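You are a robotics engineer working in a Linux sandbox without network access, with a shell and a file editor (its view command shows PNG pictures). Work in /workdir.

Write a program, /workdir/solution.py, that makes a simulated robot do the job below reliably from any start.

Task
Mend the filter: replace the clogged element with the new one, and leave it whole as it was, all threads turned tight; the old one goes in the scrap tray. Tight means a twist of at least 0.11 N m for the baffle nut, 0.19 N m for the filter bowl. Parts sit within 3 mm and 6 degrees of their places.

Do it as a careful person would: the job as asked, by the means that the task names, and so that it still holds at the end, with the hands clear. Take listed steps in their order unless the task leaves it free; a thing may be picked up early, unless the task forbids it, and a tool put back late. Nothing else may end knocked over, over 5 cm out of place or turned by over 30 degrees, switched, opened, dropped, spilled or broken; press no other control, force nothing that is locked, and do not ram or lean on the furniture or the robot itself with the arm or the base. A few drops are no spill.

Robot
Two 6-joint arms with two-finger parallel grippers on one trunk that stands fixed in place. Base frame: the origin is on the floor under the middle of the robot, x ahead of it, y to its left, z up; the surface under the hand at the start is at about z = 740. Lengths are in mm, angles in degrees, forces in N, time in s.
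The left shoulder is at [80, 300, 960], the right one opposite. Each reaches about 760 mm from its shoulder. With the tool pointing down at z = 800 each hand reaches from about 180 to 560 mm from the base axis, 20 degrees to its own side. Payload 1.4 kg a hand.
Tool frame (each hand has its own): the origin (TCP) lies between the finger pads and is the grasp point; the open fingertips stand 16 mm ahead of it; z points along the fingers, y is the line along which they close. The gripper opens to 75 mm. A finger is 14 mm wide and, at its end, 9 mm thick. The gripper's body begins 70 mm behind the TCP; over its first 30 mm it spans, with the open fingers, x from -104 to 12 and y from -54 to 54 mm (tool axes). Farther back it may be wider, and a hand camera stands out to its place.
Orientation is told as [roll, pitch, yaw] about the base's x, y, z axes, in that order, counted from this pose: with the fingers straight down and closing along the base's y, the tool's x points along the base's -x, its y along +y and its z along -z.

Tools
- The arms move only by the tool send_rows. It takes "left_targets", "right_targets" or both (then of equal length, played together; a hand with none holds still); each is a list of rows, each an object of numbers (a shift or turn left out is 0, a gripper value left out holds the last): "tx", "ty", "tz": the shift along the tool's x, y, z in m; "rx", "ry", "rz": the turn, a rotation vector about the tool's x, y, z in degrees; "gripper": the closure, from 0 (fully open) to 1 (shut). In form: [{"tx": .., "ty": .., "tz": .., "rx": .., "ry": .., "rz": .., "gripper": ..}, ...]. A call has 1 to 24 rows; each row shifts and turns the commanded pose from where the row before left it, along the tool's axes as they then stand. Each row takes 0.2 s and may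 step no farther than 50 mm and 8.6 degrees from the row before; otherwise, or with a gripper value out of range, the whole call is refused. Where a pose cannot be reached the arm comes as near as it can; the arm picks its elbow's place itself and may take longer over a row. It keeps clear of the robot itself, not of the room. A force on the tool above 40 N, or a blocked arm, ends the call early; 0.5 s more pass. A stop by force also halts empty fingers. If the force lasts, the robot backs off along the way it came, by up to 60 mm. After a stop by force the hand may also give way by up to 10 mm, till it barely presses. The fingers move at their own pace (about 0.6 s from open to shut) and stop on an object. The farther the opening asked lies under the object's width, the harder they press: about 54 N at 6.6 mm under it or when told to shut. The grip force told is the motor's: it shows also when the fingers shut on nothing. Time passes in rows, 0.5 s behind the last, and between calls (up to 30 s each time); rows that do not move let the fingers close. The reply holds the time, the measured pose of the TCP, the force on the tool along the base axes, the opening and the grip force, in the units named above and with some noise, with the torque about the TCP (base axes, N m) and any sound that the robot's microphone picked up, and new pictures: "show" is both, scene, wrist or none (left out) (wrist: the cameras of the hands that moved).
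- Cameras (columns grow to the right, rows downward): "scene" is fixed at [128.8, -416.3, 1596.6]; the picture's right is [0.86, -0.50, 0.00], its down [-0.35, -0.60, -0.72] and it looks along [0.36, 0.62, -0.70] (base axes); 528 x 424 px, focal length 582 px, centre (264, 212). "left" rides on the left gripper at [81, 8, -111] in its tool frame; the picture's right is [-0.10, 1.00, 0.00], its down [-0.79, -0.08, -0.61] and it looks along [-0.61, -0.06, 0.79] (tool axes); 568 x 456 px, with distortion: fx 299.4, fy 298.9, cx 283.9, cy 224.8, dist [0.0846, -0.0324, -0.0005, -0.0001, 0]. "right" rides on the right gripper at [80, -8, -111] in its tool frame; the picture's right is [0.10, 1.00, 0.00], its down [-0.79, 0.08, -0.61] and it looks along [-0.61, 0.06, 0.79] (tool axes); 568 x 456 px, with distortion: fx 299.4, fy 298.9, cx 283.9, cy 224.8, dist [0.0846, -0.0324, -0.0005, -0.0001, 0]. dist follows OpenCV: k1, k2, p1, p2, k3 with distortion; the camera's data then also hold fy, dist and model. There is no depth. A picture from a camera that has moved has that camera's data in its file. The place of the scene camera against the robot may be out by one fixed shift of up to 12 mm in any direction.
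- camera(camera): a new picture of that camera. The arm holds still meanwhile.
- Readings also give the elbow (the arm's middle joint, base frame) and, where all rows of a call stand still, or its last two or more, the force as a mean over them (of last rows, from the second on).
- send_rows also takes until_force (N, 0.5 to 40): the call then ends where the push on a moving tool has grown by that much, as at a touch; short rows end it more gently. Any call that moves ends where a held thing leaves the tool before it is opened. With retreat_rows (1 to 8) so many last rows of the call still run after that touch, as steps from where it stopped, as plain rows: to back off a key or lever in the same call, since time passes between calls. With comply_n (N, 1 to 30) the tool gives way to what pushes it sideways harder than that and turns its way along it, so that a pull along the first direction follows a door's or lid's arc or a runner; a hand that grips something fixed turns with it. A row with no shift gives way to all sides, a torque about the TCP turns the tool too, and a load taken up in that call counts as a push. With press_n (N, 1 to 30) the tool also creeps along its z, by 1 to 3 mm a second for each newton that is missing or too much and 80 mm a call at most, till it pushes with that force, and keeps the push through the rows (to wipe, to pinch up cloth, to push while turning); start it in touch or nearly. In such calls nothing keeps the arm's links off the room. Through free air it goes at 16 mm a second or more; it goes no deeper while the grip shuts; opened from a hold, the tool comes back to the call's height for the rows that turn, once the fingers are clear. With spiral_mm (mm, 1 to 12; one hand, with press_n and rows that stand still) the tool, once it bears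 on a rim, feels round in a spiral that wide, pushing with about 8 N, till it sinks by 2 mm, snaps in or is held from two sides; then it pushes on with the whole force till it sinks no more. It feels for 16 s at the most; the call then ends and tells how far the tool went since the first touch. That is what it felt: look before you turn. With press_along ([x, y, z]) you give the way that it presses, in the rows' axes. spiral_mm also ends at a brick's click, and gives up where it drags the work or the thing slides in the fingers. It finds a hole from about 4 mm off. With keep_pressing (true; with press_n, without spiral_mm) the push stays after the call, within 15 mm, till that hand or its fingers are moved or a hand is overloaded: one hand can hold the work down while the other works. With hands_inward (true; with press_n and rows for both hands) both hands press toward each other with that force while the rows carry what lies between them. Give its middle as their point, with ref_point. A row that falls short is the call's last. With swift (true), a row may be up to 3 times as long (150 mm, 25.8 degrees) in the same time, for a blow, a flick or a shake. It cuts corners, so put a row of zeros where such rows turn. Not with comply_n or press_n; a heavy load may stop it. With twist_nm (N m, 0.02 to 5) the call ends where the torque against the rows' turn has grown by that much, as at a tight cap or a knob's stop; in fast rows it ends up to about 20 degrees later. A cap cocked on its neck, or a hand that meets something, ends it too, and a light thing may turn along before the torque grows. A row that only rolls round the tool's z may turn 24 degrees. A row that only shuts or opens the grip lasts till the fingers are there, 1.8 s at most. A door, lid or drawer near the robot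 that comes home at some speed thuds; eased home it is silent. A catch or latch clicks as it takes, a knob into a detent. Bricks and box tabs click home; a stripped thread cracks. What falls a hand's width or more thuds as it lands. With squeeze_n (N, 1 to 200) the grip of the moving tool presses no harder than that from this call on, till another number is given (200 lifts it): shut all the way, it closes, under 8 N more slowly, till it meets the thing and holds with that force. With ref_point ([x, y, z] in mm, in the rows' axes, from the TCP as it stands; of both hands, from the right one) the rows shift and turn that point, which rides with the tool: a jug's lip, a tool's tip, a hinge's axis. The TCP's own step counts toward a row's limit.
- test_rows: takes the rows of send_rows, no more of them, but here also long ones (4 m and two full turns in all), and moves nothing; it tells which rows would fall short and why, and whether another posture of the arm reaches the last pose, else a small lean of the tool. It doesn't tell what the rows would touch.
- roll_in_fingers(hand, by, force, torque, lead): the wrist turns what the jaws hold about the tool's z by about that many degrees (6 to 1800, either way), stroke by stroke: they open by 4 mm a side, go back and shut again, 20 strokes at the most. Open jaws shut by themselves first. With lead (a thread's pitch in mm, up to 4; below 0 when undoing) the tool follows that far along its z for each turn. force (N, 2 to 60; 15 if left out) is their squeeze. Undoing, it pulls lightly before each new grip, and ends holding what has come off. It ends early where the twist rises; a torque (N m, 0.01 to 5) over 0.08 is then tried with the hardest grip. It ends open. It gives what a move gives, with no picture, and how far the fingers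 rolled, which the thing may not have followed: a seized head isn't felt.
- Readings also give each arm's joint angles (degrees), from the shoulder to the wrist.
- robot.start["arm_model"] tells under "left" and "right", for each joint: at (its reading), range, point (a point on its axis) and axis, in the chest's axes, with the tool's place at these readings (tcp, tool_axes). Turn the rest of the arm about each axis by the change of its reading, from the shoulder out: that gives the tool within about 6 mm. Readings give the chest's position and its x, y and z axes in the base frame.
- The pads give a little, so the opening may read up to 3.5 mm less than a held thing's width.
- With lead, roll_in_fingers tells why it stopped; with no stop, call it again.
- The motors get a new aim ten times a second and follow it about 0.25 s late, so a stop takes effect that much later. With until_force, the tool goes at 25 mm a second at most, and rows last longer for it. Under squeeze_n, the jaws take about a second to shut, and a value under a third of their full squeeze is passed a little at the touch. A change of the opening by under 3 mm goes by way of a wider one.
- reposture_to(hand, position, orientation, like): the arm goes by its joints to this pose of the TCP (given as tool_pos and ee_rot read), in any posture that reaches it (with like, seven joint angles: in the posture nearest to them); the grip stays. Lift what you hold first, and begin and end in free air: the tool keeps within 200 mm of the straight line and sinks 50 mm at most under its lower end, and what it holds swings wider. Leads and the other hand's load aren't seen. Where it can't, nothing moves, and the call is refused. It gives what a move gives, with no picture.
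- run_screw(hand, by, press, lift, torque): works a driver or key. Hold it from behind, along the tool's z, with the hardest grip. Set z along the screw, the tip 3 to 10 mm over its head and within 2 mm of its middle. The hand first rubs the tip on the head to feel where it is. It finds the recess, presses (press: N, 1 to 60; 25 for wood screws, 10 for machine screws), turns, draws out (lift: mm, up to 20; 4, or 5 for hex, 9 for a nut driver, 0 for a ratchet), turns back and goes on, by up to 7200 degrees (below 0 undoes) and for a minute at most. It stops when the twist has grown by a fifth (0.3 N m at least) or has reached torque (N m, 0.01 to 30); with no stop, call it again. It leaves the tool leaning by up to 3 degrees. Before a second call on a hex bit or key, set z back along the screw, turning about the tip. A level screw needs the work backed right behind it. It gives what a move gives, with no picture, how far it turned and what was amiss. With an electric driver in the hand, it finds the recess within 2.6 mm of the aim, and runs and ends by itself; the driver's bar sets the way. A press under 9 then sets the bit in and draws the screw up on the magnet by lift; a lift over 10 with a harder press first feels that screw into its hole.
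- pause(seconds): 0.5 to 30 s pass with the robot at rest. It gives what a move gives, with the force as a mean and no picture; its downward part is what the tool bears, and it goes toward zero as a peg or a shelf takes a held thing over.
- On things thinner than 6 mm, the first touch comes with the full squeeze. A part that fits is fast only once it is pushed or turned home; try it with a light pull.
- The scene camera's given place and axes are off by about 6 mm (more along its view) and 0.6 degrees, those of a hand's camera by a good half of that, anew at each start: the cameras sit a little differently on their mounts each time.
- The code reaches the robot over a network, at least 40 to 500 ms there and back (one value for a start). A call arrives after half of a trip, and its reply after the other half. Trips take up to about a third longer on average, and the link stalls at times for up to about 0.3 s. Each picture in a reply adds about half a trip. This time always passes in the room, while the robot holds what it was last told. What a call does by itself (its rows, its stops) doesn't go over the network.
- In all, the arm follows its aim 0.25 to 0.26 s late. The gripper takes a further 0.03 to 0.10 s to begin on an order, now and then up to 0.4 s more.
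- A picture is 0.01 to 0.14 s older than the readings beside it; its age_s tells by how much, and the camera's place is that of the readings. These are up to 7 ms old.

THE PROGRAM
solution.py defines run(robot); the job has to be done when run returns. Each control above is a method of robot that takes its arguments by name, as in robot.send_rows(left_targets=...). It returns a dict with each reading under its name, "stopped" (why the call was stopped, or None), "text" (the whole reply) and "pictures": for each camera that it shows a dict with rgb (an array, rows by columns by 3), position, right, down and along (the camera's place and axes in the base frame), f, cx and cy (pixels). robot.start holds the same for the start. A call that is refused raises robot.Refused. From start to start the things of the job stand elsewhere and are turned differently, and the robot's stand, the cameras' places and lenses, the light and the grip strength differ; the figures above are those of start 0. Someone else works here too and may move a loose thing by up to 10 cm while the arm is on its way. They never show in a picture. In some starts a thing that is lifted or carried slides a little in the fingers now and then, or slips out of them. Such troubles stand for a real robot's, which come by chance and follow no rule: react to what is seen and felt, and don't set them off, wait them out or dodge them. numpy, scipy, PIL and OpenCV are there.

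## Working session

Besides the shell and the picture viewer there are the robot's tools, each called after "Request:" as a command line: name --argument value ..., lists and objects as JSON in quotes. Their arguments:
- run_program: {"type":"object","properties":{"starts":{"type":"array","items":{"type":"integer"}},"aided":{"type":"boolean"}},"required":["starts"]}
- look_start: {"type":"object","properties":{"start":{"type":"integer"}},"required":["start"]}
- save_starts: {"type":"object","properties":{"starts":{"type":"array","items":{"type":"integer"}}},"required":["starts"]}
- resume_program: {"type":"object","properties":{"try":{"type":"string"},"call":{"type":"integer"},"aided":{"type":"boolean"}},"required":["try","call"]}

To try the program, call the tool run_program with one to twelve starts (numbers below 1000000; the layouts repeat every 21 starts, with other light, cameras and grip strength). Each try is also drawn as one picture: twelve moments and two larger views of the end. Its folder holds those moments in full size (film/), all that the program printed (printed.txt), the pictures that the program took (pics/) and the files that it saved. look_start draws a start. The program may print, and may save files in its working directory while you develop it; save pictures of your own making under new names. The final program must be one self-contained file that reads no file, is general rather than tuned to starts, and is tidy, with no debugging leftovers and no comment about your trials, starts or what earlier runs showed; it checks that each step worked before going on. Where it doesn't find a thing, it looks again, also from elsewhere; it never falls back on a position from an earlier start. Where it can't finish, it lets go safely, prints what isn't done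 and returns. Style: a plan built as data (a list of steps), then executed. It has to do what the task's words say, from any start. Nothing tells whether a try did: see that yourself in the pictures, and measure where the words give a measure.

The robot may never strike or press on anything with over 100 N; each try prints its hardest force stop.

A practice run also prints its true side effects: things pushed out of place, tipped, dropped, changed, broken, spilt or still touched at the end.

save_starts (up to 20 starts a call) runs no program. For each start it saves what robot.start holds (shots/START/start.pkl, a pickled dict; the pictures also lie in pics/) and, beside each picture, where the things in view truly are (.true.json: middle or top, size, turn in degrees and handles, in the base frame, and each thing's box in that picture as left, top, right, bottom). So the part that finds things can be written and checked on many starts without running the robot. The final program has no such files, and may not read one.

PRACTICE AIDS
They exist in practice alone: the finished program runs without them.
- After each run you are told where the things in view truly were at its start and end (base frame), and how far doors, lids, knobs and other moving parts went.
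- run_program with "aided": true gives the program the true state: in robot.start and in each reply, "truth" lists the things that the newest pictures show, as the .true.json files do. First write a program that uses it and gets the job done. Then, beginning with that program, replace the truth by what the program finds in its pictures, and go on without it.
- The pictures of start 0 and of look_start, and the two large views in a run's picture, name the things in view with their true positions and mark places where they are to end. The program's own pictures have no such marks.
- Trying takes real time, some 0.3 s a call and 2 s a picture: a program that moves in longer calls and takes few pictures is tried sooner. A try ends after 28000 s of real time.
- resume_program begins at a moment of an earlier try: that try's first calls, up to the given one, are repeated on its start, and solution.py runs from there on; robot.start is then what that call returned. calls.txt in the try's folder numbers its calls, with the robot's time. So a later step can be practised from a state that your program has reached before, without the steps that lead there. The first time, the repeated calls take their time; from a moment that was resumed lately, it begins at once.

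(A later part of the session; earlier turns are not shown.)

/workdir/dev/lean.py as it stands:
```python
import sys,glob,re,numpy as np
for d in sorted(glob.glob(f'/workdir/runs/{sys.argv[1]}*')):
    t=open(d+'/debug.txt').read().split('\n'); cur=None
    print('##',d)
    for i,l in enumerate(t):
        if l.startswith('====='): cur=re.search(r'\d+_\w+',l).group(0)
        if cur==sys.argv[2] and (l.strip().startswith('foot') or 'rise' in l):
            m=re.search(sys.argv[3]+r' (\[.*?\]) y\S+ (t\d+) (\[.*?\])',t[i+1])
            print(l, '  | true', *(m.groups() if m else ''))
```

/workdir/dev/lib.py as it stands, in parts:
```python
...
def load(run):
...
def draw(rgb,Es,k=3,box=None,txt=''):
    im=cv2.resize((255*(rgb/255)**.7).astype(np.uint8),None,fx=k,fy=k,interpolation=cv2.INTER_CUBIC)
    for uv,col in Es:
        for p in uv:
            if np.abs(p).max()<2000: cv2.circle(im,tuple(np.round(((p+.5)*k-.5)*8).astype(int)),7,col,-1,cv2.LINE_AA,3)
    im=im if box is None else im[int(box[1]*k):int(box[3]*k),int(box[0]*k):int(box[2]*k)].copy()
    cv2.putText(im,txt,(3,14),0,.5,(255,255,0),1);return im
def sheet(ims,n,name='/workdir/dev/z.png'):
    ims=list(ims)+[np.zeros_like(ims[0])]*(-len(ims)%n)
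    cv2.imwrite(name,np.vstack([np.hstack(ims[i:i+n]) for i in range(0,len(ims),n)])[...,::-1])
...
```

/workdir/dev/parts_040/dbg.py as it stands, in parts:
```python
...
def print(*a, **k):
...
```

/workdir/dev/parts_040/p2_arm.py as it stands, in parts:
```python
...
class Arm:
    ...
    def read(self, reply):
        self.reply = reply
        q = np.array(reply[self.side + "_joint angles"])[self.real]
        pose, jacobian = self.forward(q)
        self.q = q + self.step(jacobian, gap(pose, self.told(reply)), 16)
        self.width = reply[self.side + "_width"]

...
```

Request:
run_program --starts '[129,130,131,132,133,134,135,136,137,138,139,140]' --aided true

```text
start 129: the program ran to its end; ended at 1047 s after 397 calls; force stops 0; side effects: none; picture: runs/042_start129/film.png
truly, at the start (base frame, mm): element middle [283.0, -1.0, 756.0], turned -79.0 degrees; baffle nut middle [437.0, -55.0, 842.0], turned -135.0 degrees; filter bowl middle [437.0, -55.0, 844.0], turned -135.0 degrees; scrap tray top [600.0, 65.0, 744.0], turned -135.0 degrees; leaflet middle [600.0, -344.0, 873.0], turned -143.0 degrees; scrap tray middle [600.0, 65.0, 757.0], turned -135.0 degrees
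truly, at the end (base frame, mm): element middle [436.0, -55.0, 820.0], turned -53.0 degrees; baffle nut middle [437.0, -55.0, 842.0], turned 138.0 degrees; filter bowl middle [437.0, -55.0, 844.0], turned -114.0 degrees; clogged element middle [602.0, 67.0, 760.0], turned -143.0 degrees; scrap tray top [600.0, 65.0, 744.0], turned -135.0 degrees; leaflet middle [600.0, -344.0, 873.0], turned -143.0 degrees
The filter is mended.

start 130: the program ran to its end; ended at 1110 s after 410 calls; force stops 1, the hardest at 48 N; side effects: none; picture: runs/042_start130/film.png
truly, at the start (base frame, mm): element middle [571.0, 8.0, 756.0], turned 30.0 degrees; baffle nut middle [498.0, 120.0, 842.0], turned -90.0 degrees; filter bowl middle [498.0, 120.0, 844.0], turned -90.0 degrees; clogged element middle [498.0, 120.0, 820.0], turned -90.0 degrees; scrap tray top [528.0, 320.0, 744.0], turned -90.0 degrees; scrap tray middle [528.0, 320.0, 757.0], turned -90.0 degrees; feed cylinder middle [498.0, -533.0, 754.0], turned -90.0 degrees; light sensor middle [652.0, -555.0, 761.0], turned -90.0 degrees; pusher middle [588.0, -597.0, 752.0], turned -90.0 degrees
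truly, at the end (base frame, mm): element middle [498.0, 120.0, 820.0], turned 45.0 degrees; baffle nut middle [498.0, 120.0, 842.0], turned -125.0 degrees; filter bowl middle [498.0, 120.0, 844.0], turned -58.0 degrees; clogged element middle [531.0, 326.0, 760.0], turned -110.0 degrees; scrap tray top [528.0, 320.0, 744.0], turned -90.0 degrees; scrap tray middle [528.0, 320.0, 757.0], turned -90.0 degrees; feed cylinder middle [498.0, -533.0, 754.0], turned -90.0 degrees
Trouble at 'screw the baffle nut on': the left arm stopped: stopped in row 5 (left hand): the force on the tool passed its limit at 48 N (the readings are from after the stop); the commanded pose is now the measured one.
The filter is mended.

start 131: the program ran to its end; ended at 1079 s after 424 calls; force stops 0; side effects: none; picture: runs/042_start131/film.png
truly, at the start (base frame, mm): element middle [533.0, -249.0, 756.0], turned -97.0 degrees; baffle nut middle [498.0, 20.0, 842.0], turned -90.0 degrees; filter bowl middle [498.0, 20.0, 844.0], turned -90.0 degrees; clogged element middle [498.0, 20.0, 820.0], turned -90.0 degrees; scrap tray top [528.0, 220.0, 744.0], turned -90.0 degrees; scrap tray middle [528.0, 220.0, 757.0], turned -90.0 degrees; feed cylinder middle [498.0, -633.0, 754.0], turned -90.0 degrees; light sensor middle [652.0, -590.0, 761.0], turned -90.0 degrees; light sensor middle [652.0, -655.0, 761.0], turned -90.0 degrees
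truly, at the end (base frame, mm): element middle [498.0, 19.0, 820.0], turned -94.0 degrees; baffle nut middle [498.0, 20.0, 842.0], turned -116.0 degrees; filter bowl middle [498.0, 20.0, 844.0], turned -59.0 degrees; clogged element middle [528.0, 222.0, 760.0], turned -97.0 degrees; scrap tray top [528.0, 220.0, 744.0], turned -90.0 degrees; scrap tray middle [528.0, 220.0, 757.0], turned -90.0 degrees
Trouble at 'screw the baffle nut on': the baffle nut has been moved.
The filter is mended.

start 132: the program ran to its end; ended at 1052 s after 425 calls; force stops 0; side effects: none; picture: runs/042_start132/film.png
truly, at the start (base frame, mm): element middle [401.0, -158.0, 756.0], turned 10.0 degrees; baffle nut middle [437.0, -55.0, 842.0], turned -135.0 degrees; filter bowl middle [437.0, -55.0, 844.0], turned -135.0 degrees; scrap tray top [600.0, 65.0, 744.0], turned -135.0 degrees; leaflet middle [566.0, -350.0, 873.0], turned -134.0 degrees; scrap tray middle [600.0, 65.0, 757.0], turned -135.0 degrees; light sensor middle [115.0, -595.0, 761.0], turned -135.0 degrees
truly, at the end (base frame, mm): element middle [436.0, -56.0, 820.0], turned -19.0 degrees; baffle nut middle [437.0, -55.0, 842.0], turned -122.0 degrees; filter bowl middle [437.0, -55.0, 844.0], turned -106.0 degrees; clogged element middle [603.0, 64.0, 760.0], turned -160.0 degrees; scrap tray top [600.0, 65.0, 744.0], turned -135.0 degrees; leaflet middle [566.0, -350.0, 873.0], turned -134.0 degrees; light sensor middle [115.0, -595.0, 761.0], turned -135.0 degrees; feed cylinder middle [-24.0, -517.0, 754.0], turned -135.0 degrees; light sensor middle [69.0, -641.0, 761.0], turned -135.0 degrees
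Trouble at 'screw the baffle nut on': the baffle nut has been moved.
The filter is mended.

start 133: the program ran to its end; ended at 1084 s after 409 calls; force stops 0; side effects: none; picture: runs/042_start133/film.png
truly, at the start (base frame, mm): element middle [448.0, -176.0, 756.0], turned -10.0 degrees; baffle nut middle [498.0, 70.0, 842.0], turned -90.0 degrees; filter bowl middle [498.0, 70.0, 844.0], turned -90.0 degrees; clogged element middle [498.0, 70.0, 820.0], turned -90.0 degrees; scrap tray top [528.0, 270.0, 744.0], turned -90.0 degrees; scrap tray middle [528.0, 270.0, 757.0], turned -90.0 degrees; feed cylinder middle [498.0, -583.0, 754.0], turned -90.0 degrees; light sensor middle [652.0, -605.0, 761.0], turned -90.0 degrees; pusher middle [588.0, -647.0, 752.0], turned -90.0 degrees
truly, at the end (base frame, mm): element middle [498.0, 70.0, 820.0], turned -13.0 degrees; baffle nut middle [498.0, 70.0, 842.0], turned -121.0 degrees; filter bowl middle [498.0, 70.0, 844.0], turned -57.0 degrees; clogged element middle [526.0, 274.0, 760.0], turned -96.0 degrees; scrap tray top [528.0, 270.0, 744.0], turned -90.0 degrees; scrap tray middle [528.0, 270.0, 757.0], turned -90.0 degrees; feed cylinder middle [498.0, -583.0, 754.0], turned -90.0 degrees
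The filter is mended.

start 134: the program ran to its end; ended at 981 s after 394 calls; force stops 0; side effects: none; picture: runs/042_start134/film.png
truly, at the start (base frame, mm): element middle [356.0, 65.0, 756.0], turned 172.0 degrees; baffle nut middle [437.0, -55.0, 842.0], turned -135.0 degrees; filter bowl middle [437.0, -55.0, 844.0], turned -135.0 degrees; scrap tray top [600.0, 65.0, 744.0], turned -135.0 degrees; scrap tray middle [600.0, 65.0, 757.0], turned -135.0 degrees; leaflet middle [728.0, -203.0, 873.0], turned -123.0 degrees
truly, at the end (base frame, mm): element middle [437.0, -56.0, 820.0], turned 179.0 degrees; baffle nut middle [437.0, -55.0, 842.0], turned -148.0 degrees; filter bowl middle [437.0, -55.0, 844.0], turned -113.0 degrees; clogged element middle [602.0, 59.0, 760.0], turned -85.0 degrees; scrap tray top [599.0, 66.0, 744.0], turned -135.0 degrees
The filter is mended.

start 135: the program ran to its end; ended at 999 s after 400 calls; force stops 0; side effects: none; picture: runs/042_start135/film.png
truly, at the start (base frame, mm): element middle [369.0, -175.0, 756.0], turned -159.0 degrees; baffle nut middle [437.0, -55.0, 842.0], turned -135.0 degrees; filter bowl middle [437.0, -55.0, 844.0], turned -135.0 degrees; clogged element middle [437.0, -55.0, 820.0], turned -135.0 degrees; scrap tray top [600.0, 65.0, 744.0], turned -135.0 degrees; scrap tray middle [600.0, 65.0, 757.0], turned -135.0 degrees; leaflet middle [714.0, -178.0, 873.0], turned -129.0 degrees; light sensor middle [115.0, -595.0, 761.0], turned -135.0 degrees
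truly, at the end (base frame, mm): element middle [436.0, -55.0, 820.0], turned -145.0 degrees; baffle nut middle [437.0, -55.0, 842.0], turned -155.0 degrees; filter bowl middle [437.0, -55.0, 844.0], turned -113.0 degrees; clogged element middle [603.0, 71.0, 760.0], turned -144.0 degrees; scrap tray top [600.0, 65.0, 744.0], turned -135.0 degrees; light sensor middle [115.0, -595.0, 761.0], turned -135.0 degrees; feed cylinder middle [-24.0, -517.0, 754.0], turned -135.0 degrees; light sensor middle [69.0, -641.0, 761.0], turned -135.0 degrees
The filter is mended.

start 136: the program ran to its end; ended at 1136 s after 432 calls; force stops 0; side effects: none; picture: runs/042_start136/film.png
truly, at the start (base frame, mm): element middle [509.0, -205.0, 756.0], turned 103.0 degrees; baffle nut middle [437.0, -55.0, 842.0], turned -135.0 degrees; filter bowl middle [437.0, -55.0, 844.0], turned -135.0 degrees; clogged element middle [437.0, -55.0, 820.0], turned -135.0 degrees; scrap tray top [600.0, 65.0, 744.0], turned -135.0 degrees; leaflet middle [646.0, -319.0, 873.0], turned -129.0 degrees; scrap tray middle [600.0, 65.0, 757.0], turned -135.0 degrees; light sensor middle [115.0, -595.0, 761.0], turned -135.0 degrees
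truly, at the end (base frame, mm): element middle [436.0, -55.0, 820.0], turned 98.0 degrees; baffle nut middle [437.0, -55.0, 842.0], turned -158.0 degrees; filter bowl middle [437.0, -55.0, 844.0], turned -108.0 degrees; clogged element middle [601.0, 71.0, 760.0], turned -158.0 degrees; scrap tray top [600.0, 65.0, 744.0], turned -135.0 degrees; light sensor middle [115.0, -595.0, 761.0], turned -135.0 degrees; feed cylinder middle [-24.0, -517.0, 754.0], turned -135.0 degrees; light sensor middle [69.0, -641.0, 761.0], turned -135.0 degrees; pusher middle [-6.0, -626.0, 752.0], turned -135.0 degrees
The filter is mended.

start 137: the program ran to its end; ended at 1032 s after 429 calls; force stops 0; side effects: none; picture: runs/042_start137/film.png
truly, at the start (base frame, mm): element middle [319.0, -92.0, 756.0], turned -153.0 degrees; baffle nut middle [437.0, -55.0, 842.0], turned -135.0 degrees; filter bowl middle [437.0, -55.0, 844.0], turned -135.0 degrees; clogged element middle [437.0, -55.0, 820.0], turned -135.0 degrees; scrap tray top [600.0, 65.0, 744.0], turned -135.0 degrees; leaflet middle [639.0, -252.0, 873.0], turned -155.0 degrees; scrap tray middle [600.0, 65.0, 757.0], turned -135.0 degrees
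truly, at the end (base frame, mm): element middle [437.0, -55.0, 820.0], turned -131.0 degrees; baffle nut middle [437.0, -55.0, 842.0], turned -160.0 degrees; filter bowl middle [437.0, -55.0, 844.0], turned -109.0 degrees; clogged element middle [603.0, 71.0, 760.0], turned -159.0 degrees; scrap tray top [600.0, 65.0, 744.0], turned -135.0 degrees
Trouble at 'fit the new element': the new element has been moved.
The filter is mended.

start 138: the program ran to its end; ended at 1140 s after 425 calls; force stops 0; side effects: none; picture: runs/042_start138/film.png
truly, at the start (base frame, mm): element middle [337.0, -112.0, 756.0], turned -57.0 degrees; baffle nut middle [437.0, -55.0, 842.0], turned -135.0 degrees; filter bowl middle [437.0, -55.0, 844.0], turned -135.0 degrees; scrap tray top [600.0, 65.0, 744.0], turned -135.0 degrees; leaflet middle [574.0, -286.0, 873.0], turned -120.0 degrees; scrap tray middle [600.0, 65.0, 757.0], turned -135.0 degrees; light sensor middle [115.0, -595.0, 761.0], turned -135.0 degrees
truly, at the end (base frame, mm): element middle [436.0, -55.0, 820.0], turned -1.0 degrees; baffle nut middle [437.0, -55.0, 842.0], turned -158.0 degrees; filter bowl middle [437.0, -55.0, 844.0], turned -122.0 degrees; clogged element middle [604.0, 67.0, 760.0], turned -145.0 degrees; scrap tray top [600.0, 65.0, 744.0], turned -135.0 degrees; leaflet middle [574.0, -286.0, 873.0], turned -120.0 degrees
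Trouble at 'screw the bowl on': the bowl has been moved.
The filter is mended.

start 139: the program ran to its end; ended at 1102 s after 425 calls; force stops 0; side effects: none; picture: runs/042_start139/film.png
truly, at the start (base frame, mm): element middle [451.0, -237.0, 756.0], turned 166.0 degrees; baffle nut middle [498.0, 20.0, 842.0], turned -90.0 degrees; filter bowl middle [498.0, 20.0, 844.0], turned -90.0 degrees; clogged element middle [498.0, 20.0, 820.0], turned -90.0 degrees; scrap tray top [528.0, 220.0, 744.0], turned -90.0 degrees; scrap tray middle [528.0, 220.0, 757.0], turned -90.0 degrees; feed cylinder middle [498.0, -633.0, 754.0], turned -90.0 degrees; light sensor middle [652.0, -590.0, 761.0], turned -90.0 degrees
truly, at the end (base frame, mm): element middle [498.0, 20.0, 820.0], turned 170.0 degrees; baffle nut middle [498.0, 20.0, 842.0], turned -110.0 degrees; filter bowl middle [498.0, 20.0, 844.0], turned -60.0 degrees; clogged element middle [533.0, 226.0, 760.0], turned -98.0 degrees; scrap tray top [528.0, 220.0, 744.0], turned -90.0 degrees; scrap tray middle [528.0, 220.0, 757.0], turned -90.0 degrees
The filter is mended.

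start 140: the program ran to its end; ended at 1084 s after 399 calls; force stops 0; side effects: none; picture: runs/042_start140/film.png
truly, at the start (base frame, mm): baffle nut middle [498.0, 20.0, 842.0], turned -90.0 degrees; filter bowl middle [498.0, 20.0, 844.0], turned -90.0 degrees; clogged element middle [498.0, 20.0, 820.0], turned -90.0 degrees; scrap tray top [528.0, 220.0, 744.0], turned -90.0 degrees; scrap tray middle [528.0, 220.0, 757.0], turned -90.0 degrees; light sensor middle [652.0, -590.0, 761.0], turned -90.0 degrees
truly, at the end (base frame, mm): element middle [498.0, 21.0, 820.0], turned 23.0 degrees; baffle nut middle [498.0, 20.0, 842.0], turned -127.0 degrees; filter bowl middle [498.0, 20.0, 844.0], turned -60.0 degrees; clogged element middle [530.0, 221.0, 760.0], turned -97.0 degrees; scrap tray top [528.0, 220.0, 744.0], turned -90.0 degrees; scrap tray middle [528.0, 220.0, 757.0], turned -90.0 degrees
The filter is mended.
```

```bash
cd /workdir && n=$(grep -n "passed its limit" runs/042_start130/debug.txt | head -1 | cut -d: -f1); sed -n "$((n-45)),$((n+25))p" runs/042_start130/debug.txt | cut -c1-250
```

```text
  fit#44 near x=[ 0.03  0.    0.    0.04  0.   -0.  ] share=0.90 n=27 merit=0.84
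  fit#44 locate x=[ 0.5  -0.01  0.2  -0.14  0.24  0.03] share=0.95 n=72 merit=0.86
    foot [ -2.23  -0.42 108.54] lean [1.02 1.35] tilt 29.7
  TRUTH element [497.0, 120.0, 864.0] y45.0 t1 [848.0, 880.0] |
  205 t=559.7 l p=[489.61 116.97 838.36] lead=[-0.25  1.16  0.8  -1.13  0.81 -0.03] F=[0.2, -1.1, 1.6] T=[0.01, 0.04, -0.04] w=23.5 g=11.2  
  fit#45 near x=[-0.11  0.    0.01 -0.01 -0.02 -0.  ] share=0.86 n=25 merit=0.81
  fit#45 locate x=[ 0.26 -0.16 -0.5  -0.03 -0.12 -0.06] share=0.92 n=91 merit=0.84
    foot [-2.6  -0.05 79.84] lean [0.51 1.54] tilt 29.6
  TRUTH element [496.0, 120.0, 836.0] y46.0 t1 [820.0, 852.0] |
  207 t=561.7 l p=[491.99 116.18 836.29] lead=[-0.09  0.95 -0.   -1.02  0.79  0.  ] F=[-1.3, 0.4, 0.5] T=[0.02, 0.05, -0.01] w=23.5 g=10.7  
  fit#46 near x=[-0.06 -0.01  0.03  0.02  0.03 -0.  ] share=0.83 n=25 merit=0.79
  fit#46 locate x=[ 0.19  0.79 -0.02 -0.01  0.02  0.09] share=0.89 n=85 merit=0.83
    foot [-0.2   0.16 78.33] lean [0.05 1.4 ] tilt 29.7
  TRUTH element [498.0, 120.0, 834.0] y46.0 t0 [818.0, 851.0] |
  209 t=564.1 l p=[490.83 116.78 828.09] lead=[-0.31  1.13  0.67 -0.65 -0.65  0.03] F=[0.4, -0.7, 0.1] T=[0.01, 0.02, -0.04] w=23.5 g=11.1  
  fit#47 near x=[-0.05  0.02  0.03  0.    0.05 -0.  ] share=0.87 n=26 merit=0.83
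  fit#47 locate x=[ 0.45  0.71  0.03  0.08 -0.02 -0.03] share=0.91 n=95 merit=0.84
    foot [-1.22  0.71 70.2 ] lean [0.29 1.3 ] tilt 29.7
  TRUTH element [497.0, 121.0, 826.0] y46.0 t0 [810.0, 842.0] |
  211 t=566.1 l p=[491.34 116.53 826.41] lead=[-0.14  0.91  0.03 -0.79 -0.13 -0.02] F=[-1.1, 1.2, 0.8] T=[0.05, -0.01, 0.02] w=23.5 g=10.5  
  fit#48 near x=[-0.04 -0.02  0.05  0.   -0.04 -0.  ] share=0.87 n=26 merit=0.82
  fit#48 locate x=[ 0.27  0.66 -0.17 -0.01  0.01  0.11] share=0.90 n=94 merit=0.83
    foot [-0.93  0.42 68.36] lean [0.25 1.24] tilt 29.7
  TRUTH element [498.0, 121.0, 824.0] y46.0 t0 [808.0, 841.0] |
  fit#49 near x=[-0.03  0.01  0.   -0.    0.02  0.  ] share=0.87 n=26 merit=0.83
  fit#49 locate x=[-0.05 -0.03 -0.14 -0.   -0.02  0.03] share=0.89 n=93 merit=0.83
    foot [-1.01  0.4  68.23] lean [0.24 1.24] tilt 29.7
  TRUTH element [498.0, 121.0, 824.0] y46.0 t0 [808.0, 840.0] |
  214 t=569.2 l p=[491.25 117.04 821.44] lead=[-0.01  1.38 -0.03  0.37  0.05  0.  ] F=[-2.0, 1.0, 0.5] T=[-0.02, 0.01, -0.01] w=23.5 g=11.0  
  fit#50 near x=[-0.02  0.   -0.01  0.03  0.02 -0.  ] share=0.83 n=25 merit=0.80
  fit#50 locate x=[ 0.35  0.07  0.36 -0.03 -0.04 -0.  ] share=0.92 n=92 merit=0.86
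    foot [-1.06  0.38 63.89] lean [0.52 1.14] tilt 29.7
  TRUTH element [498.0, 120.0, 820.0] y46.0 t0 [804.0, 836.0] |
===== fit the new element 4_leave_seated t = 569.2 wall 21:12:13 cpu 38 MB 166
CHECKPOINT 4_leave_seated call 215
  216 t=576.3 l p=[491.86 116.29 822.52] lead=[-0.01  0.07  0.03  0.03  0.15 -0.18] F=[0.5, -0.2, 0.7] T=[-0.13, 0.05, 0.01] w=26.2 g=0.0  
  217 t=578.1 l p=[491.35 116.03 824.25] lead=[ 0.52 -3.49  1.21  3.08  0.55  0.81] F=[7.9, -2.3, -6.7] T=[0.14, 0.27, -0.14] w=26.2 g=0.0  
  fit#51 locate x=[ 0.2   0.54 -2.22  0.07  0.08  0.07] share=0.95 n=96 merit=0.84
  fit#51 near x=[-1.01  0.43  0.21 -0.35  0.29 -0.  ] share=0.83 n=29 merit=0.77
    seated [-0.97  0.51 63.91]
  TRUTH element [498.0, 120.0, 820.0] y46.0 t0 [804.0, 836.0] |
===== screw the baffle nut on 5_take_off_misfit t = 578.1 wall 21:12:23 cpu 38 MB 166
CHECKPOINT 5_take_off_misfit call 218
===== screw the baffle nut on 5_fetch t = 578.1 wall 21:12:23 cpu 38 MB 166
CHECKPOINT 5_fetch call 218
  219 t=580.7 l p=[490.27 116.27 823.73] lead=[  0.07 -41.51   7.81  48.15 -14.44 -23.75] F=[2.9, -1.1, -7.1] T=[-0.08, -0.11, 0.14] w=26.1 g=0.1 stopped in row 5 (left hand): the force on the tool passed its limit at 48 N (the readings are from afte
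Trouble at 'screw the baffle nut on': the left arm stopped: stopped in row 5 (left hand): the force on the tool passed its limit at 48 N (the readings are from after the stop); the commanded pose is now the measured one.
  221 t=584.1 l p=[491.01 117.22 822.24] lead=[ 0.03 -0.02 -0.    0.01 -0.09 -0.06] F=[1.4, -0.2, -1.5] T=[-0.04, 0.03, 0.0] w=26.1 g=0.1  ['stops so far: 1, the hardest at 48 N']
  222 t=590.3 l p=[491.39 117.54 822.26] lead=[ 0.08 -0.   -0.01  0.07  0.08  0.03] F=[-0.5, -0.2, 0.8] T=[-0.04, -0.02, 0.02] w=26.7 g=0.0  ['stops so far: 1, the hardest at 48 N']
  223 t=592.4 l p=[486.68 121.15 821.85] lead=[-0.29  1.54 -0.99 -0.73 -1.36 -0.52] F=[-3.8, 2.0, 2.7] T=[0.1, 0.0, 0.11] w=55.2 g=0.0  ['stops so far: 1, the hardest at 48 N']
===== screw the baffle nut on 5_take_off_misfit t = 592.4 wall 21:12:34 cpu 39 MB 166
CHECKPOINT 5_take_off_misfit_223 call 223
===== screw the baffle nut on 5_fetch t = 592.4 wall 21:12:34 cpu 39 MB 166
CHECKPOINT 5_fetch_223 call 223
  224 t=595.9 l p=[296.83 184.24 993.65] lead=[ 0.35 -0.31  0.68  0.71 -0.31  0.01] F=[0.4, -0.1, 0.9] T=[0.0, -0.03, 0.0] w=55.2 g=0.0  ['stops so far: 1, the hardest at 48 N']
  fit#52 locate x=[ 0.13  0.78  0.37 -0.21 -0.25  0.03] share=1.00 n=109 merit=0.96
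  fit#52 near x=[ 1.71 -1.35 -3.21 -0.46 -0.22  0.  ] share=0.96 n=54 merit=0.88
  fit#52 near x=[ 3.12  1.69 -0.62 -0.09  0.36  0.  ] share=1.00 n=48 merit=0.97
  fit#52 near x=[ 3.75  0.12 -3.46 -0.02 -0.14  0.  ] share=0.98 n=63 merit=0.92
  fit#52 near x=[ 2.75 -3.48 -1.38 -0.04  0.43  0.  ] share=1.00 n=48 merit=0.97
  fit#52 near x=[-2.06  0.27 -2.08  0.73 -0.7   0.  ] share=0.54 n=26 merit=0.47
    found baffle nut at [385.72 142.15 738.62] axis [0. 0. 1.]
    every row is in reach
    best_pose left merit -25.0 at [383.02 143.46 758.12] yaw -26 tilt 30
  227 t=603.4 l p=[317.13 174.42 872.69] lead=[-0.12  0.37  0.65 -0.9   0.19  0.21] F=[-0.1, 0.0, 0.5] T=[0.0, 0.02, -0.04] w=60.0 g=0.1  ['stops so far: 1, the hardest at 48 N']
  228 t=604.4 l p=[317.58 174.41 872.9 ] lead=[0.09 0.01 0.   0.09 0.12 0.09] F=[0.6, -0.1, -0.3] T=[0.0, -0.03, -0.03] w=60.0 g=0.1  ['stops so far: 1, the hardest at 48 N']
  fit#53 near x=[ 0.39 -0.14 -0.05 -0.07  0.36  0.  ] share=0.98 n=47 merit=0.97
  230 t=608.2 l p=[368.61 150.64 782.64] lead=[-0.18  0.95 -0.98 -0.95  0.62  0.07] F=[-2.1, 0.5, 0.9] T=[-0.01, 0.04, 0.02] w=60.0 g=0.1  ['stops so far: 1, the hardest at 48 N']
  fit#54 near x=[-0.05  1.47  0.27 -0.23 -0.15  0.  ] share=1.00 n=48 merit=0.98
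  232 t=610.9 l p=[381.8  144.5  759.19] lead=[-0.38  0.52 -0.31 -1.36 -0.09 -0.17] F=[-1.2, -0.1, 1.2] T=[-0.04, 0.05, 0.02] w=60.0 g=0.1  ['stops so far: 1, the hardest at 48 N']
  fit#55 near x=[-0.42 -0.09 -0.09 -0.21 -0.3  -0.  ] share=0.96 n=46 merit=0.94
```

```bash
cd /workdir && python3 dev/lean.py 042 6_put_on "filter bowl" | awk '/##/{if(n)print name,n,last2; name=$2;n=0} /foot/{n++; last2=last; last=$0} END{print name,n,last2}' | cut -c1-190; for d in runs/042*; do grep "lifted" $d/debug.txt | sed -E 's/.*[ ]([0-9.]+) *\] seen (.).*/\1\2/' | tr '\n' ' '; echo; done
```

```text
/workdir/runs/042_start129 9     foot [ 0.72 -0.67 70.4 ] lean [0.23 0.09] tilt 29.1   | true [438.0, -56.0, 856.0] t1 [810.0, 902.0]
/workdir/runs/042_start130 12     foot [-0.65 -0.08 66.42] lean [-0.02 -0.51] tilt 29.6   | true [497.0, 119.0, 852.0] t1 [806.0, 899.0]
/workdir/runs/042_start131 11     foot [ 1.    0.46 67.79] lean [-0.11 -0.09] tilt 28.8   | true [499.0, 20.0, 854.0] t1 [807.0, 900.0]
/workdir/runs/042_start132 11     foot [ 0.73 -1.58 66.83] lean [ 0.33 -0.3 ] tilt 28.9   | true [438.0, -56.0, 853.0] t0 [807.0, 899.0]
/workdir/runs/042_start133 10     foot [-0.21  0.31 67.87] lean [-0.12 -0.51] tilt 28.1   | true [498.0, 70.0, 854.0] t1 [807.0, 900.0]
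/workdir/runs/042_start134 9     foot [ 0.53 -0.64 68.06] lean [ 1.65 -0.84] tilt 35.0   | true [439.0, -56.0, 854.0] t2 [807.0, 901.0]
/workdir/runs/042_start135 11     foot [ 0.74 -0.52 68.62] lean [ 0.71 -0.13] tilt 29.6   | true [438.0, -55.0, 855.0] t1 [808.0, 901.0]
/workdir/runs/042_start136 11     foot [ 0.26 -0.82 68.57] lean [ 0.38 -0.08] tilt 29.3   | true [437.0, -56.0, 854.0] t0 [808.0, 900.0]
/workdir/runs/042_start137 10     foot [ 0.79 -0.57 68.8 ] lean [0.59 0.07] tilt 29.3   | true [438.0, -55.0, 855.0] t0 [809.0, 901.0]
/workdir/runs/042_start138 9     foot [-0.91 -0.27 69.29] lean [ 0.56 -0.43] tilt 29.3   | true [436.0, -55.0, 855.0] t0 [809.0, 901.0]
/workdir/runs/042_start139 13     foot [ 0.57 -0.31 65.76] lean [-0.44 -0.73] tilt 28.4   | true [498.0, 19.0, 851.0] t1 [805.0, 898.0]
/workdir/runs/042_start140 10     foot [ 0.3  -0.16 68.03] lean [-0.14  0.07] tilt 28.5   | true [498.0, 20.0, 854.0] t1 [807.0, 900.0]
83.09T 124.01T 116.86T 119.97T 81.68T 123.69T 
73.4T 123.24T 113.65T 123.79T 85.42T 125.74T 
79.01T 114.87T 119.08T 118.15T 81.72T 123.31T 
72.49T 119.89T 118.65T 121.9T 81.85T 123.3T 
73.37T 121.36T 115.45T 121.78T 82.18T 124.94T 
79.35T 118.08T 117.21T 124.65T 82.2T 125.84T 
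77.75T 122.24T 116.34T 123.03T 81.36T 122.24T 
76.86T 118.35T 115.08T 124.67T 82.48T 124.84T 
79.76T 117.21T 117.04T 121.43T 83.09T 123.61T 
77.58T 122.7T 115.45T 125.49T 81.52T 123.74T 
80.83T 121.02T 117.93T 120.57T 81.16T 122.19T 
76.71T 122.85T 118.58T 120.48T 82.6T 125.08T 
```

```bash
cd /workdir && awk '/===== .*4_fetch/{p=1} /foot \[ -2.23/{p=0} p' runs/042_start130/debug.txt | cut -c1-220; python3 - <<'E'
exec(open('/workdir/dev/lib.py').read())
S=load('042_start130')['shots']
sheet([draw(S[i]['shot']['rgb'],[],2,(130,30,430,330),txt=f'#{i}') for i in (39,40,41,42,49,50,51,52)],4)
E
```

```text
===== fit the new element 4_fetch t = 512.0 wall 21:10:31 cpu 26 MB 160
CHECKPOINT 4_fetch call 182
  183 t=517.7 l p=[376.25  -2.78 989.58] lead=[-0.1   0.91 -1.    0.88  0.47  0.29] F=[-2.4, 1.8, -0.6] T=[0.01, 0.0, -0.08] w=53.9 g=0.1  
  fit#38 locate x=[ 1.36 -0.82 -0.27 -0.23 -0.22  0.33] share=0.98 n=41 merit=0.92
  fit#38 near x=[ 0.7  -0.09 -1.76 -0.21  0.2   0.  ] share=0.98 n=63 merit=0.92
  fit#38 near x=[ 1.19  2.72  0.86 -0.34 -0.14 -0.  ] share=1.00 n=27 merit=0.96
  fit#38 near x=[-4.22 -4.88 -0.48  0.05  0.72 -0.  ] share=0.54 n=26 merit=0.37
  fit#38 near x=[-2.13 -3.13 -2.62  0.56  1.52  0.  ] share=0.56 n=27 merit=0.38
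  fit#38 near x=[ 41.08 -14.48  14.41  -1.08  -1.15  -0.  ] share=0.56 n=27 merit=0.31
  fit#38 near x=[ 2.79 -0.45 -0.88  0.26 -0.03  0.  ] share=0.78 n=50 merit=0.72
  fit#38 near x=[28.36 -6.53 12.48  0.12  1.13  0.  ] share=0.53 n=34 merit=0.35
  fit#38 near x=[ 3.36 -1.   -1.71 -0.21  0.17  0.  ] share=0.98 n=63 merit=0.92
    found new element at [573.83   3.22 738.29] axis [0. 0. 1.]
    every row is in reach
    best_pose left merit -13.6 at [570.93   4.   764.29] yaw -15 tilt 30
  186 t=528.9 l p=[499.96  19.64 882.25] lead=[-0.48  0.88 -0.39 -1.59  0.09  0.07] F=[-2.0, 0.4, -0.1] T=[0.01, 0.05, -0.02] w=53.9 g=0.1  
  187 t=529.9 l p=[499.51  19.11 882.68] lead=[-0.08  0.07 -0.02 -0.02 -0.    0.01] F=[-1.2, 1.3, 0.4] T=[0.01, -0.02, -0.06] w=53.9 g=0.0  
  fit#39 near x=[ 1.14 -0.12  1.25 -0.35  0.23 -0.  ] share=0.97 n=62 merit=0.88
  189 t=533.4 l p=[552.29   8.58 805.63] lead=[-0.26  0.6   0.55 -1.83 -0.56 -0.1 ] F=[-3.2, 2.1, 0.3] T=[0.02, 0.03, 0.01] w=53.9 g=0.1  
  fit#40 near x=[-1.05  0.86  0.81 -0.02  0.07  0.  ] share=0.98 n=55 merit=0.87
  191 t=536.5 l p=[567.78   3.92 769.61] lead=[-0.41  1.33 -1.02 -1.1  -0.57 -0.18] F=[-2.7, 1.5, 0.7] T=[-0.01, 0.01, 0.03] w=53.9 g=0.0  
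  fit#41 near x=[-0.39 -0.06  0.15 -0.04  0.04  0.  ] share=0.91 n=51 merit=0.82
  193 t=538.5 l p=[572.04   1.71 771.19] lead=[-0.08  1.61  0.11 -0.81  0.83 -0.03] F=[-0.6, 0.1, -0.5] T=[-0.02, 0.05, 0.01] w=53.9 g=0.0  
  194 t=539.6 l p=[572.31   3.7  768.45] lead=[-0.01  1.63 -0.01  1.04  0.78  0.02] F=[-1.2, 0.1, 0.2] T=[-0.01, 0.01, -0.02] w=53.9 g=0.0  
  195 t=540.9 l p=[568.52   5.97 763.18] lead=[ 0.02  1.45 -0.5   1.23  0.08 -0.01] F=[-0.1, -0.5, 1.5] T=[-0.02, 0.01, 0.0] w=53.9 g=0.1  
  196 t=544.3 l p=[565.92   7.15 760.13] lead=[ 0.02  0.1  -0.77  0.22  0.17 -0.08] F=[1.0, -0.7, -0.5] T=[0.03, -0.02, 0.0] w=23.6 g=11.1  
  197 t=546.1 l p=[563.4    8.75 777.77] lead=[ 0.   -1.48 -1.96  1.49 -0.01  0.01] F=[0.4, -0.3, -0.6] T=[-0.01, -0.04, -0.01] w=23.6 g=10.8  
  fit#42 near x=[-0.32  1.26  1.65 -0.56  0.41  0.  ] share=0.90 n=27 merit=0.85
===== fit the new element 4_put_on t = 546.1 wall 21:11:26 cpu 35 MB 166
CHECKPOINT 4_put_on call 198
  199 t=550.6 l p=[443.96 114.91 906.19] lead=[-0.44  0.84  1.29 -1.51  0.02  0.02] F=[-0.8, 0.2, 1.2] T=[0.0, 0.02, 0.03] w=23.5 g=10.8  
  200 t=551.6 l p=[443.89 114.43 906.47] lead=[-0.07  0.02  0.03 -0.01 -0.01 -0.02] F=[-0.5, -0.9, -0.2] T=[0.0, -0.03, 0.0] w=23.5 g=10.6  
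  fit#43 near x=[ 0.1  -0.04 -0.07 -0.24  0.06  0.  ] share=0.79 n=23 merit=0.79
  fit#43 locate x=[-1.07 -0.37  0.8   0.14 -0.18 -0.17] share=0.96 n=102 merit=0.92
    foot [-49.68  -2.86 149.18] lean [0.87 1.31] tilt 29.7
  TRUTH element [450.0, 117.0, 905.0] y45.0 t1 [889.0, 921.0] |
  202 t=554.4 l p=[488.25 117.2  884.96] lead=[-0.34  1.16 -1.68 -0.48 -0.52 -0.52] F=[-1.6, -0.1, -0.5] T=[0.05, 0.05, 0.02] w=23.5 g=11.3  
  203 t=556.4 l p=[489.79 116.39 866.45] lead=[-0.38  0.77  1.01 -1.18  0.01 -0.  ] F=[0.0, -0.8, 1.1] T=[0.0, 0.05, 0.0] w=23.5 g=11.2  
  fit#44 near x=[ 0.03  0.    0.    0.04  0.   -0.  ] share=0.90 n=27 merit=0.84
  fit#44 locate x=[ 0.5  -0.01  0.2  -0.14  0.24  0.03] share=0.95 n=72 merit=0.86
```

View /workdir/dev/z.png

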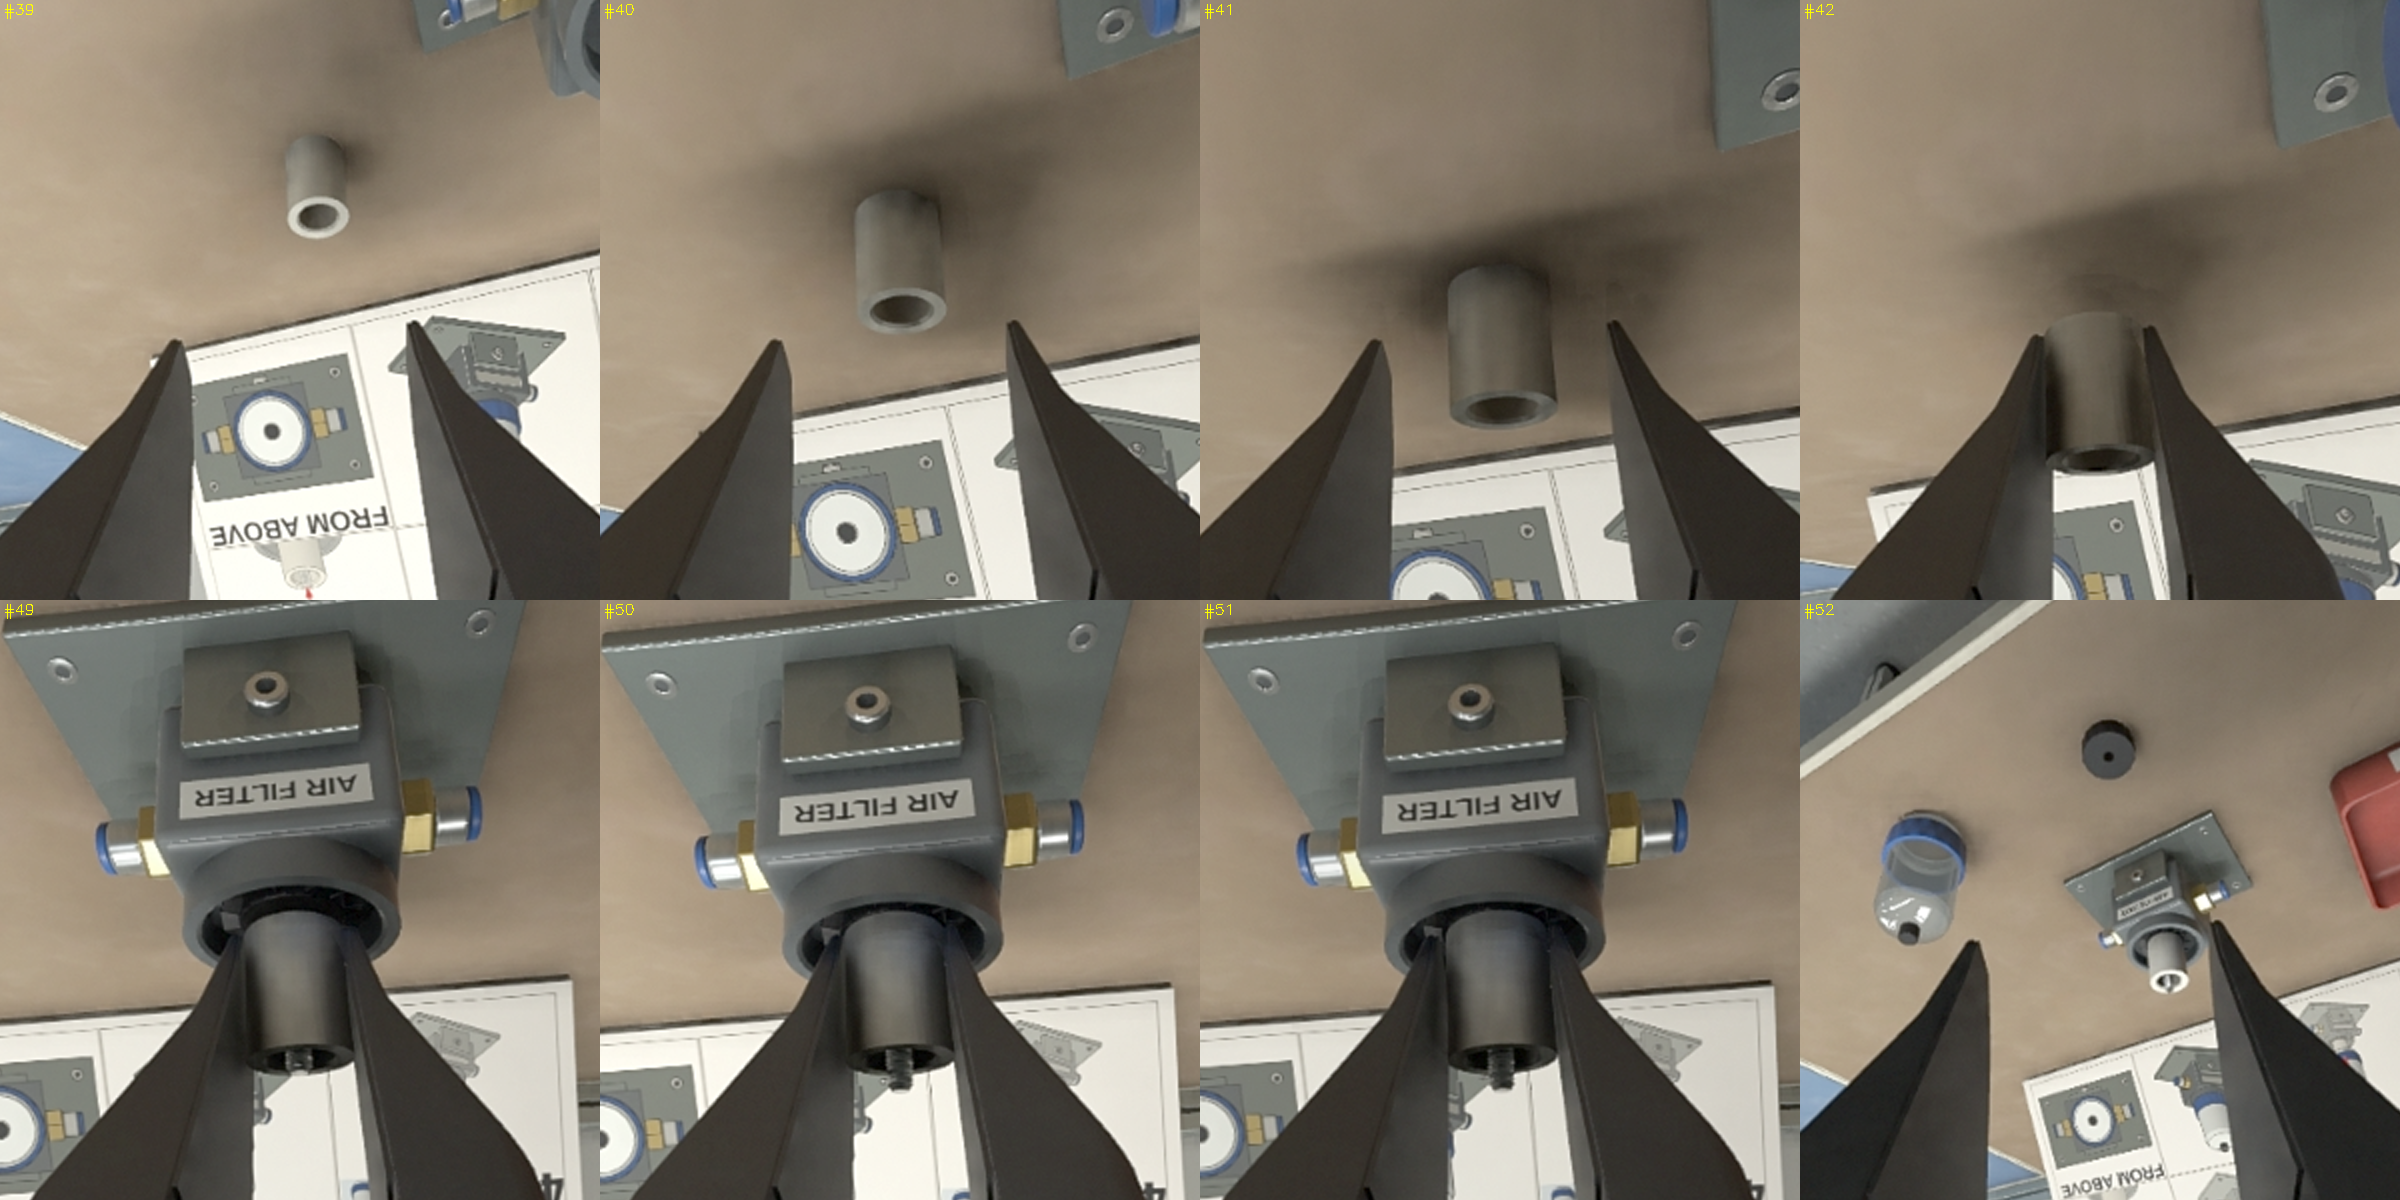

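```bash
cd /workdir && python3 - <<'E'
import glob,re,numpy as np
np.set_printoptions(precision=1,suppress=True,linewidth=200)
num=lambda s:np.array([float(x) for x in re.findall(r'-?\d+\.?\d*',s)])
for act in ('4_put_on','5_put_on','6_put_on'):
    out=[]
    for f in sorted(glob.glob('/workdir/runs/0[34]*/debug.txt')):
        t=open(f).read().split('\n');cur=None;p=None;v=None
        for l in t:
            if l.startswith('====='): cur=re.search(r'\d+_\w+',l).group(0)
            m=re.search(r' p=(\[.*?\])',l)
            if m:p=num(m.group(1))
            m=re.match(r'\s*foot (\[.*?\])',l)
            if m and cur==act: v=p[2]-740-num(m.group(1))[2]
        if v is not None: out.append(v)
    print(act,np.sort(out))
# movement during the closing of the jaws at pick-up
mv=[]
for f in sorted(glob.glob('/workdir/runs/0[34]*/debug.txt')):
    t=[l for l in open(f).read().split('\n') if ' p=[' in l or l.startswith('=====')]
    cur=None
    for a,b in zip(t,t[1:]):
        if a.startswith('====='): cur=re.search(r'\d+_\w+',a).group(0); continue
        if b.startswith('====='): continue
        wa,wb=[float(re.search(r' w=([\d.]+)',x).group(1)) for x in (a,b)]
        if 'fetch' in cur and wa-wb>10 and float(re.search(r' g=(-?[\d.]+)',b).group(1))>5:
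            pa,pb=[num(re.search(r' p=(\[.*?\])',x).group(1)) for x in (a,b)]
            mv.append((np.linalg.norm(pb-pa),f.split('/')[-2],cur,pa,pb-pa))
mv.sort(key=lambda x:-x[0])
for m in mv[:14]: print(*m)
print(len(mv),np.median([m[0] for m in mv]))
E
```

```text
4_put_on [17.6 21.2 23.5 23.8 24.1 24.6 25.1 25.1 25.4 25.4 25.5 25.5 25.6 25.7 25.7 25.8 25.8 26.  26.1 26.2 26.2 26.3 26.5 26.5 26.7 26.8 26.8 26.8 27.2 27.3 27.4 27.5 27.6 27.6 28.  28.2 28.6 28.6 28.7
 29.  29.2 29.2 29.4]
5_put_on [18.3 18.3 18.3 18.6 18.9 19.  19.  19.3 19.3 19.5 19.6 19.6 19.7 19.7 19.7 19.8 19.9 19.9 20.  20.  20.2 20.2 20.3 20.3 20.3 20.3 20.4 20.4 20.4 20.5 20.5 20.6 20.7 20.9 20.9 21.2 21.3 21.5 21.5
 21.7 22.  22.6]
6_put_on [46.9 48.1 48.4 48.4 48.4 48.6 48.7 48.8 48.8 48.9 49.  49.  49.2 49.2 49.4 49.5 49.5 49.6 49.6 49.7 49.7 49.8 49.8 50.  50.1 50.2 50.3 50.3 50.4 50.4 50.4 50.6 51.1 51.3 51.3 51.6 51.7 51.8 52.2
 53.8 54.2 57.2]Traceback (most recent call last):
  File "<stdin>", line 25, in <module>
TypeError: argument of type 'NoneType' is not iterable
```

```bash
cd /workdir && python3 - <<'E'
import glob,re,numpy as np
np.set_printoptions(precision=1,suppress=True,linewidth=200)
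num=lambda s:np.array([float(x) for x in re.findall(r'-?\d+\.?\d*',s)])
mv=[]
for f in sorted(glob.glob('/workdir/runs/0[34]*/debug.txt')):
    t=[l for l in open(f).read().split('\n') if ' p=[' in l or l.startswith('=====')]
    cur=''
    for a,b in zip(t,t[1:]):
        if a.startswith('====='): cur=re.search(r'\d+_\w+',a).group(0); continue
        if b.startswith('====='): continue
        wa,wb=[float(re.search(r' w=([\d.]+)',x).group(1)) for x in (a,b)]
        ga,gb=[float(re.search(r' g=(-?[\d.]+)',x).group(1)) for x in (a,b)]
        if ('fetch' in cur or cur=='3_take_off') and wa-wb>10 and gb>5 or (cur=='4_leave_seated' and wb-wa>10):
            pa,pb=[num(re.search(r' p=(\[.*?\])',x).group(1)) for x in (a,b)]
            mv.append((round(np.linalg.norm(pb-pa),1),f.split('/')[-2],cur,pa,pb-pa))
mv.sort(key=lambda x:-x[0])
for m in mv[:20]: print(*m)
print(len(mv),np.median([m[0] for m in mv]))
print(np.sort([m[3][2]+m[4][2]-803.7 for m in mv if m[2]=='3_take_off' and m[3][2]>800]))
print(np.sort([m[4][2] for m in mv if m[2]=='4_leave_seated']))
E
```

```text
143.7 030_start7 1_fetch [362.1 -47.1 790.5] [-11.6  38.8 137.8]
40.1 030_start2 9_fetch [408.4 325.7 882. ] [ -9.6 -17.1  35. ]
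19.1 039_start69 2_fetch [469.5  51.3 787.4] [10.1 -3.4 15.8]
11.7 030_start17 3_take_off [499.7  68.  858.2] [-9.4 -6.8 -1.8]
11.0 030_start6 3_take_off [429.8 -59.9 857.7] [-8.5 -5.8 -3.9]
10.3 030_start6 3_take_off [427.3 -57.9 859.6] [-6.1 -7.6 -3.4]
10.2 030_start6 3_take_off [428.9 -59.2 855.2] [-7.5 -6.5 -2.2]
10.1 030_start6 3_take_off [428.1 -57.9 855.7] [-6.3 -7.  -3.5]
10.1 030_start6 3_take_off [427.1 -57.8 856.6] [-5.4 -8.  -3.2]
10.1 037_start73 3_take_off [437.5 -50.8 857.3] [-7.7 -6.3 -1.4]
9.6 030_start17 3_take_off [497.1  68.3 852.7] [-6.5 -6.9 -1.8]
9.5 030_start6 3_take_off [430.4 -61.2 861. ] [-8.7 -3.7 -1.2]
9.3 037_start73 3_take_off [437.3 -51.1 854.6] [-6.8 -6.  -2. ]
9.1 030_start6 3_take_off [427.1 -58.  859.6] [-5.1 -7.4 -1.6]
9.1 037_start73 3_take_off [435.2 -50.6 857.4] [-4.4 -6.1 -5.2]
8.9 030_start6 3_take_off [428.6 -59.  859.3] [-6.  -6.1 -2.3]
8.8 037_start73 3_take_off [438.2 -51.9 859.7] [-7.3 -4.8 -1.6]
8.7 030_start17 3_take_off [497.   68.  857.3] [-5.9 -6.3 -1.4]
8.5 030_start13 3_take_off [499.1  21.6 852.6] [-6.5 -5.5 -0.4]
8.5 030_start13 3_take_off [497.8  21.8 857.8] [-5.7 -6.2 -0.2]
441 0.8
[24.  24.2 24.2 24.3 24.4 24.6 24.6 24.7 24.8 24.9 24.9 25.  25.  25.1 25.1 25.2 25.3 25.3 25.3 25.4 25.4 25.4 25.6 25.6 25.6 25.6 25.6 25.7 25.7 25.7 25.8 25.8 25.9 25.9 25.9 25.9 26.1 26.2 26.3
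 26.4 26.4 26.5 26.6 26.8 47.2 48.1 48.5 48.5 48.6 48.7 48.9 49.3 49.4 49.5 49.5 49.6 49.7 49.8 49.9 50.1 50.3 50.6 50.6 50.7 50.7 50.9 51.  51.1 51.1 51.4 51.5 51.8 51.8 51.9 52.  52.  52.1 52.2
 52.2 52.3 52.3 52.4 52.5 52.6 52.6 52.7 52.9 53.  53.  53.  53.2 53.2 53.2 53.2 53.3 53.3 53.3 53.4 53.5 53.8 53.8 53.9 53.9 54.  54.1 54.3 54.4 54.4 54.4 54.5 54.6 54.8 54.8 54.8 54.8 54.8 55.2
 55.2 55.5 55.6 55.7 55.8 55.8 56.1 56.1 56.4 56.5 56.5 56.6 56.6 56.6 56.8 56.8 56.9 57.  57.3 57.3 57.3 57.5 57.5 57.6 57.7 58.1 59.  59.  60.8]
[]
```

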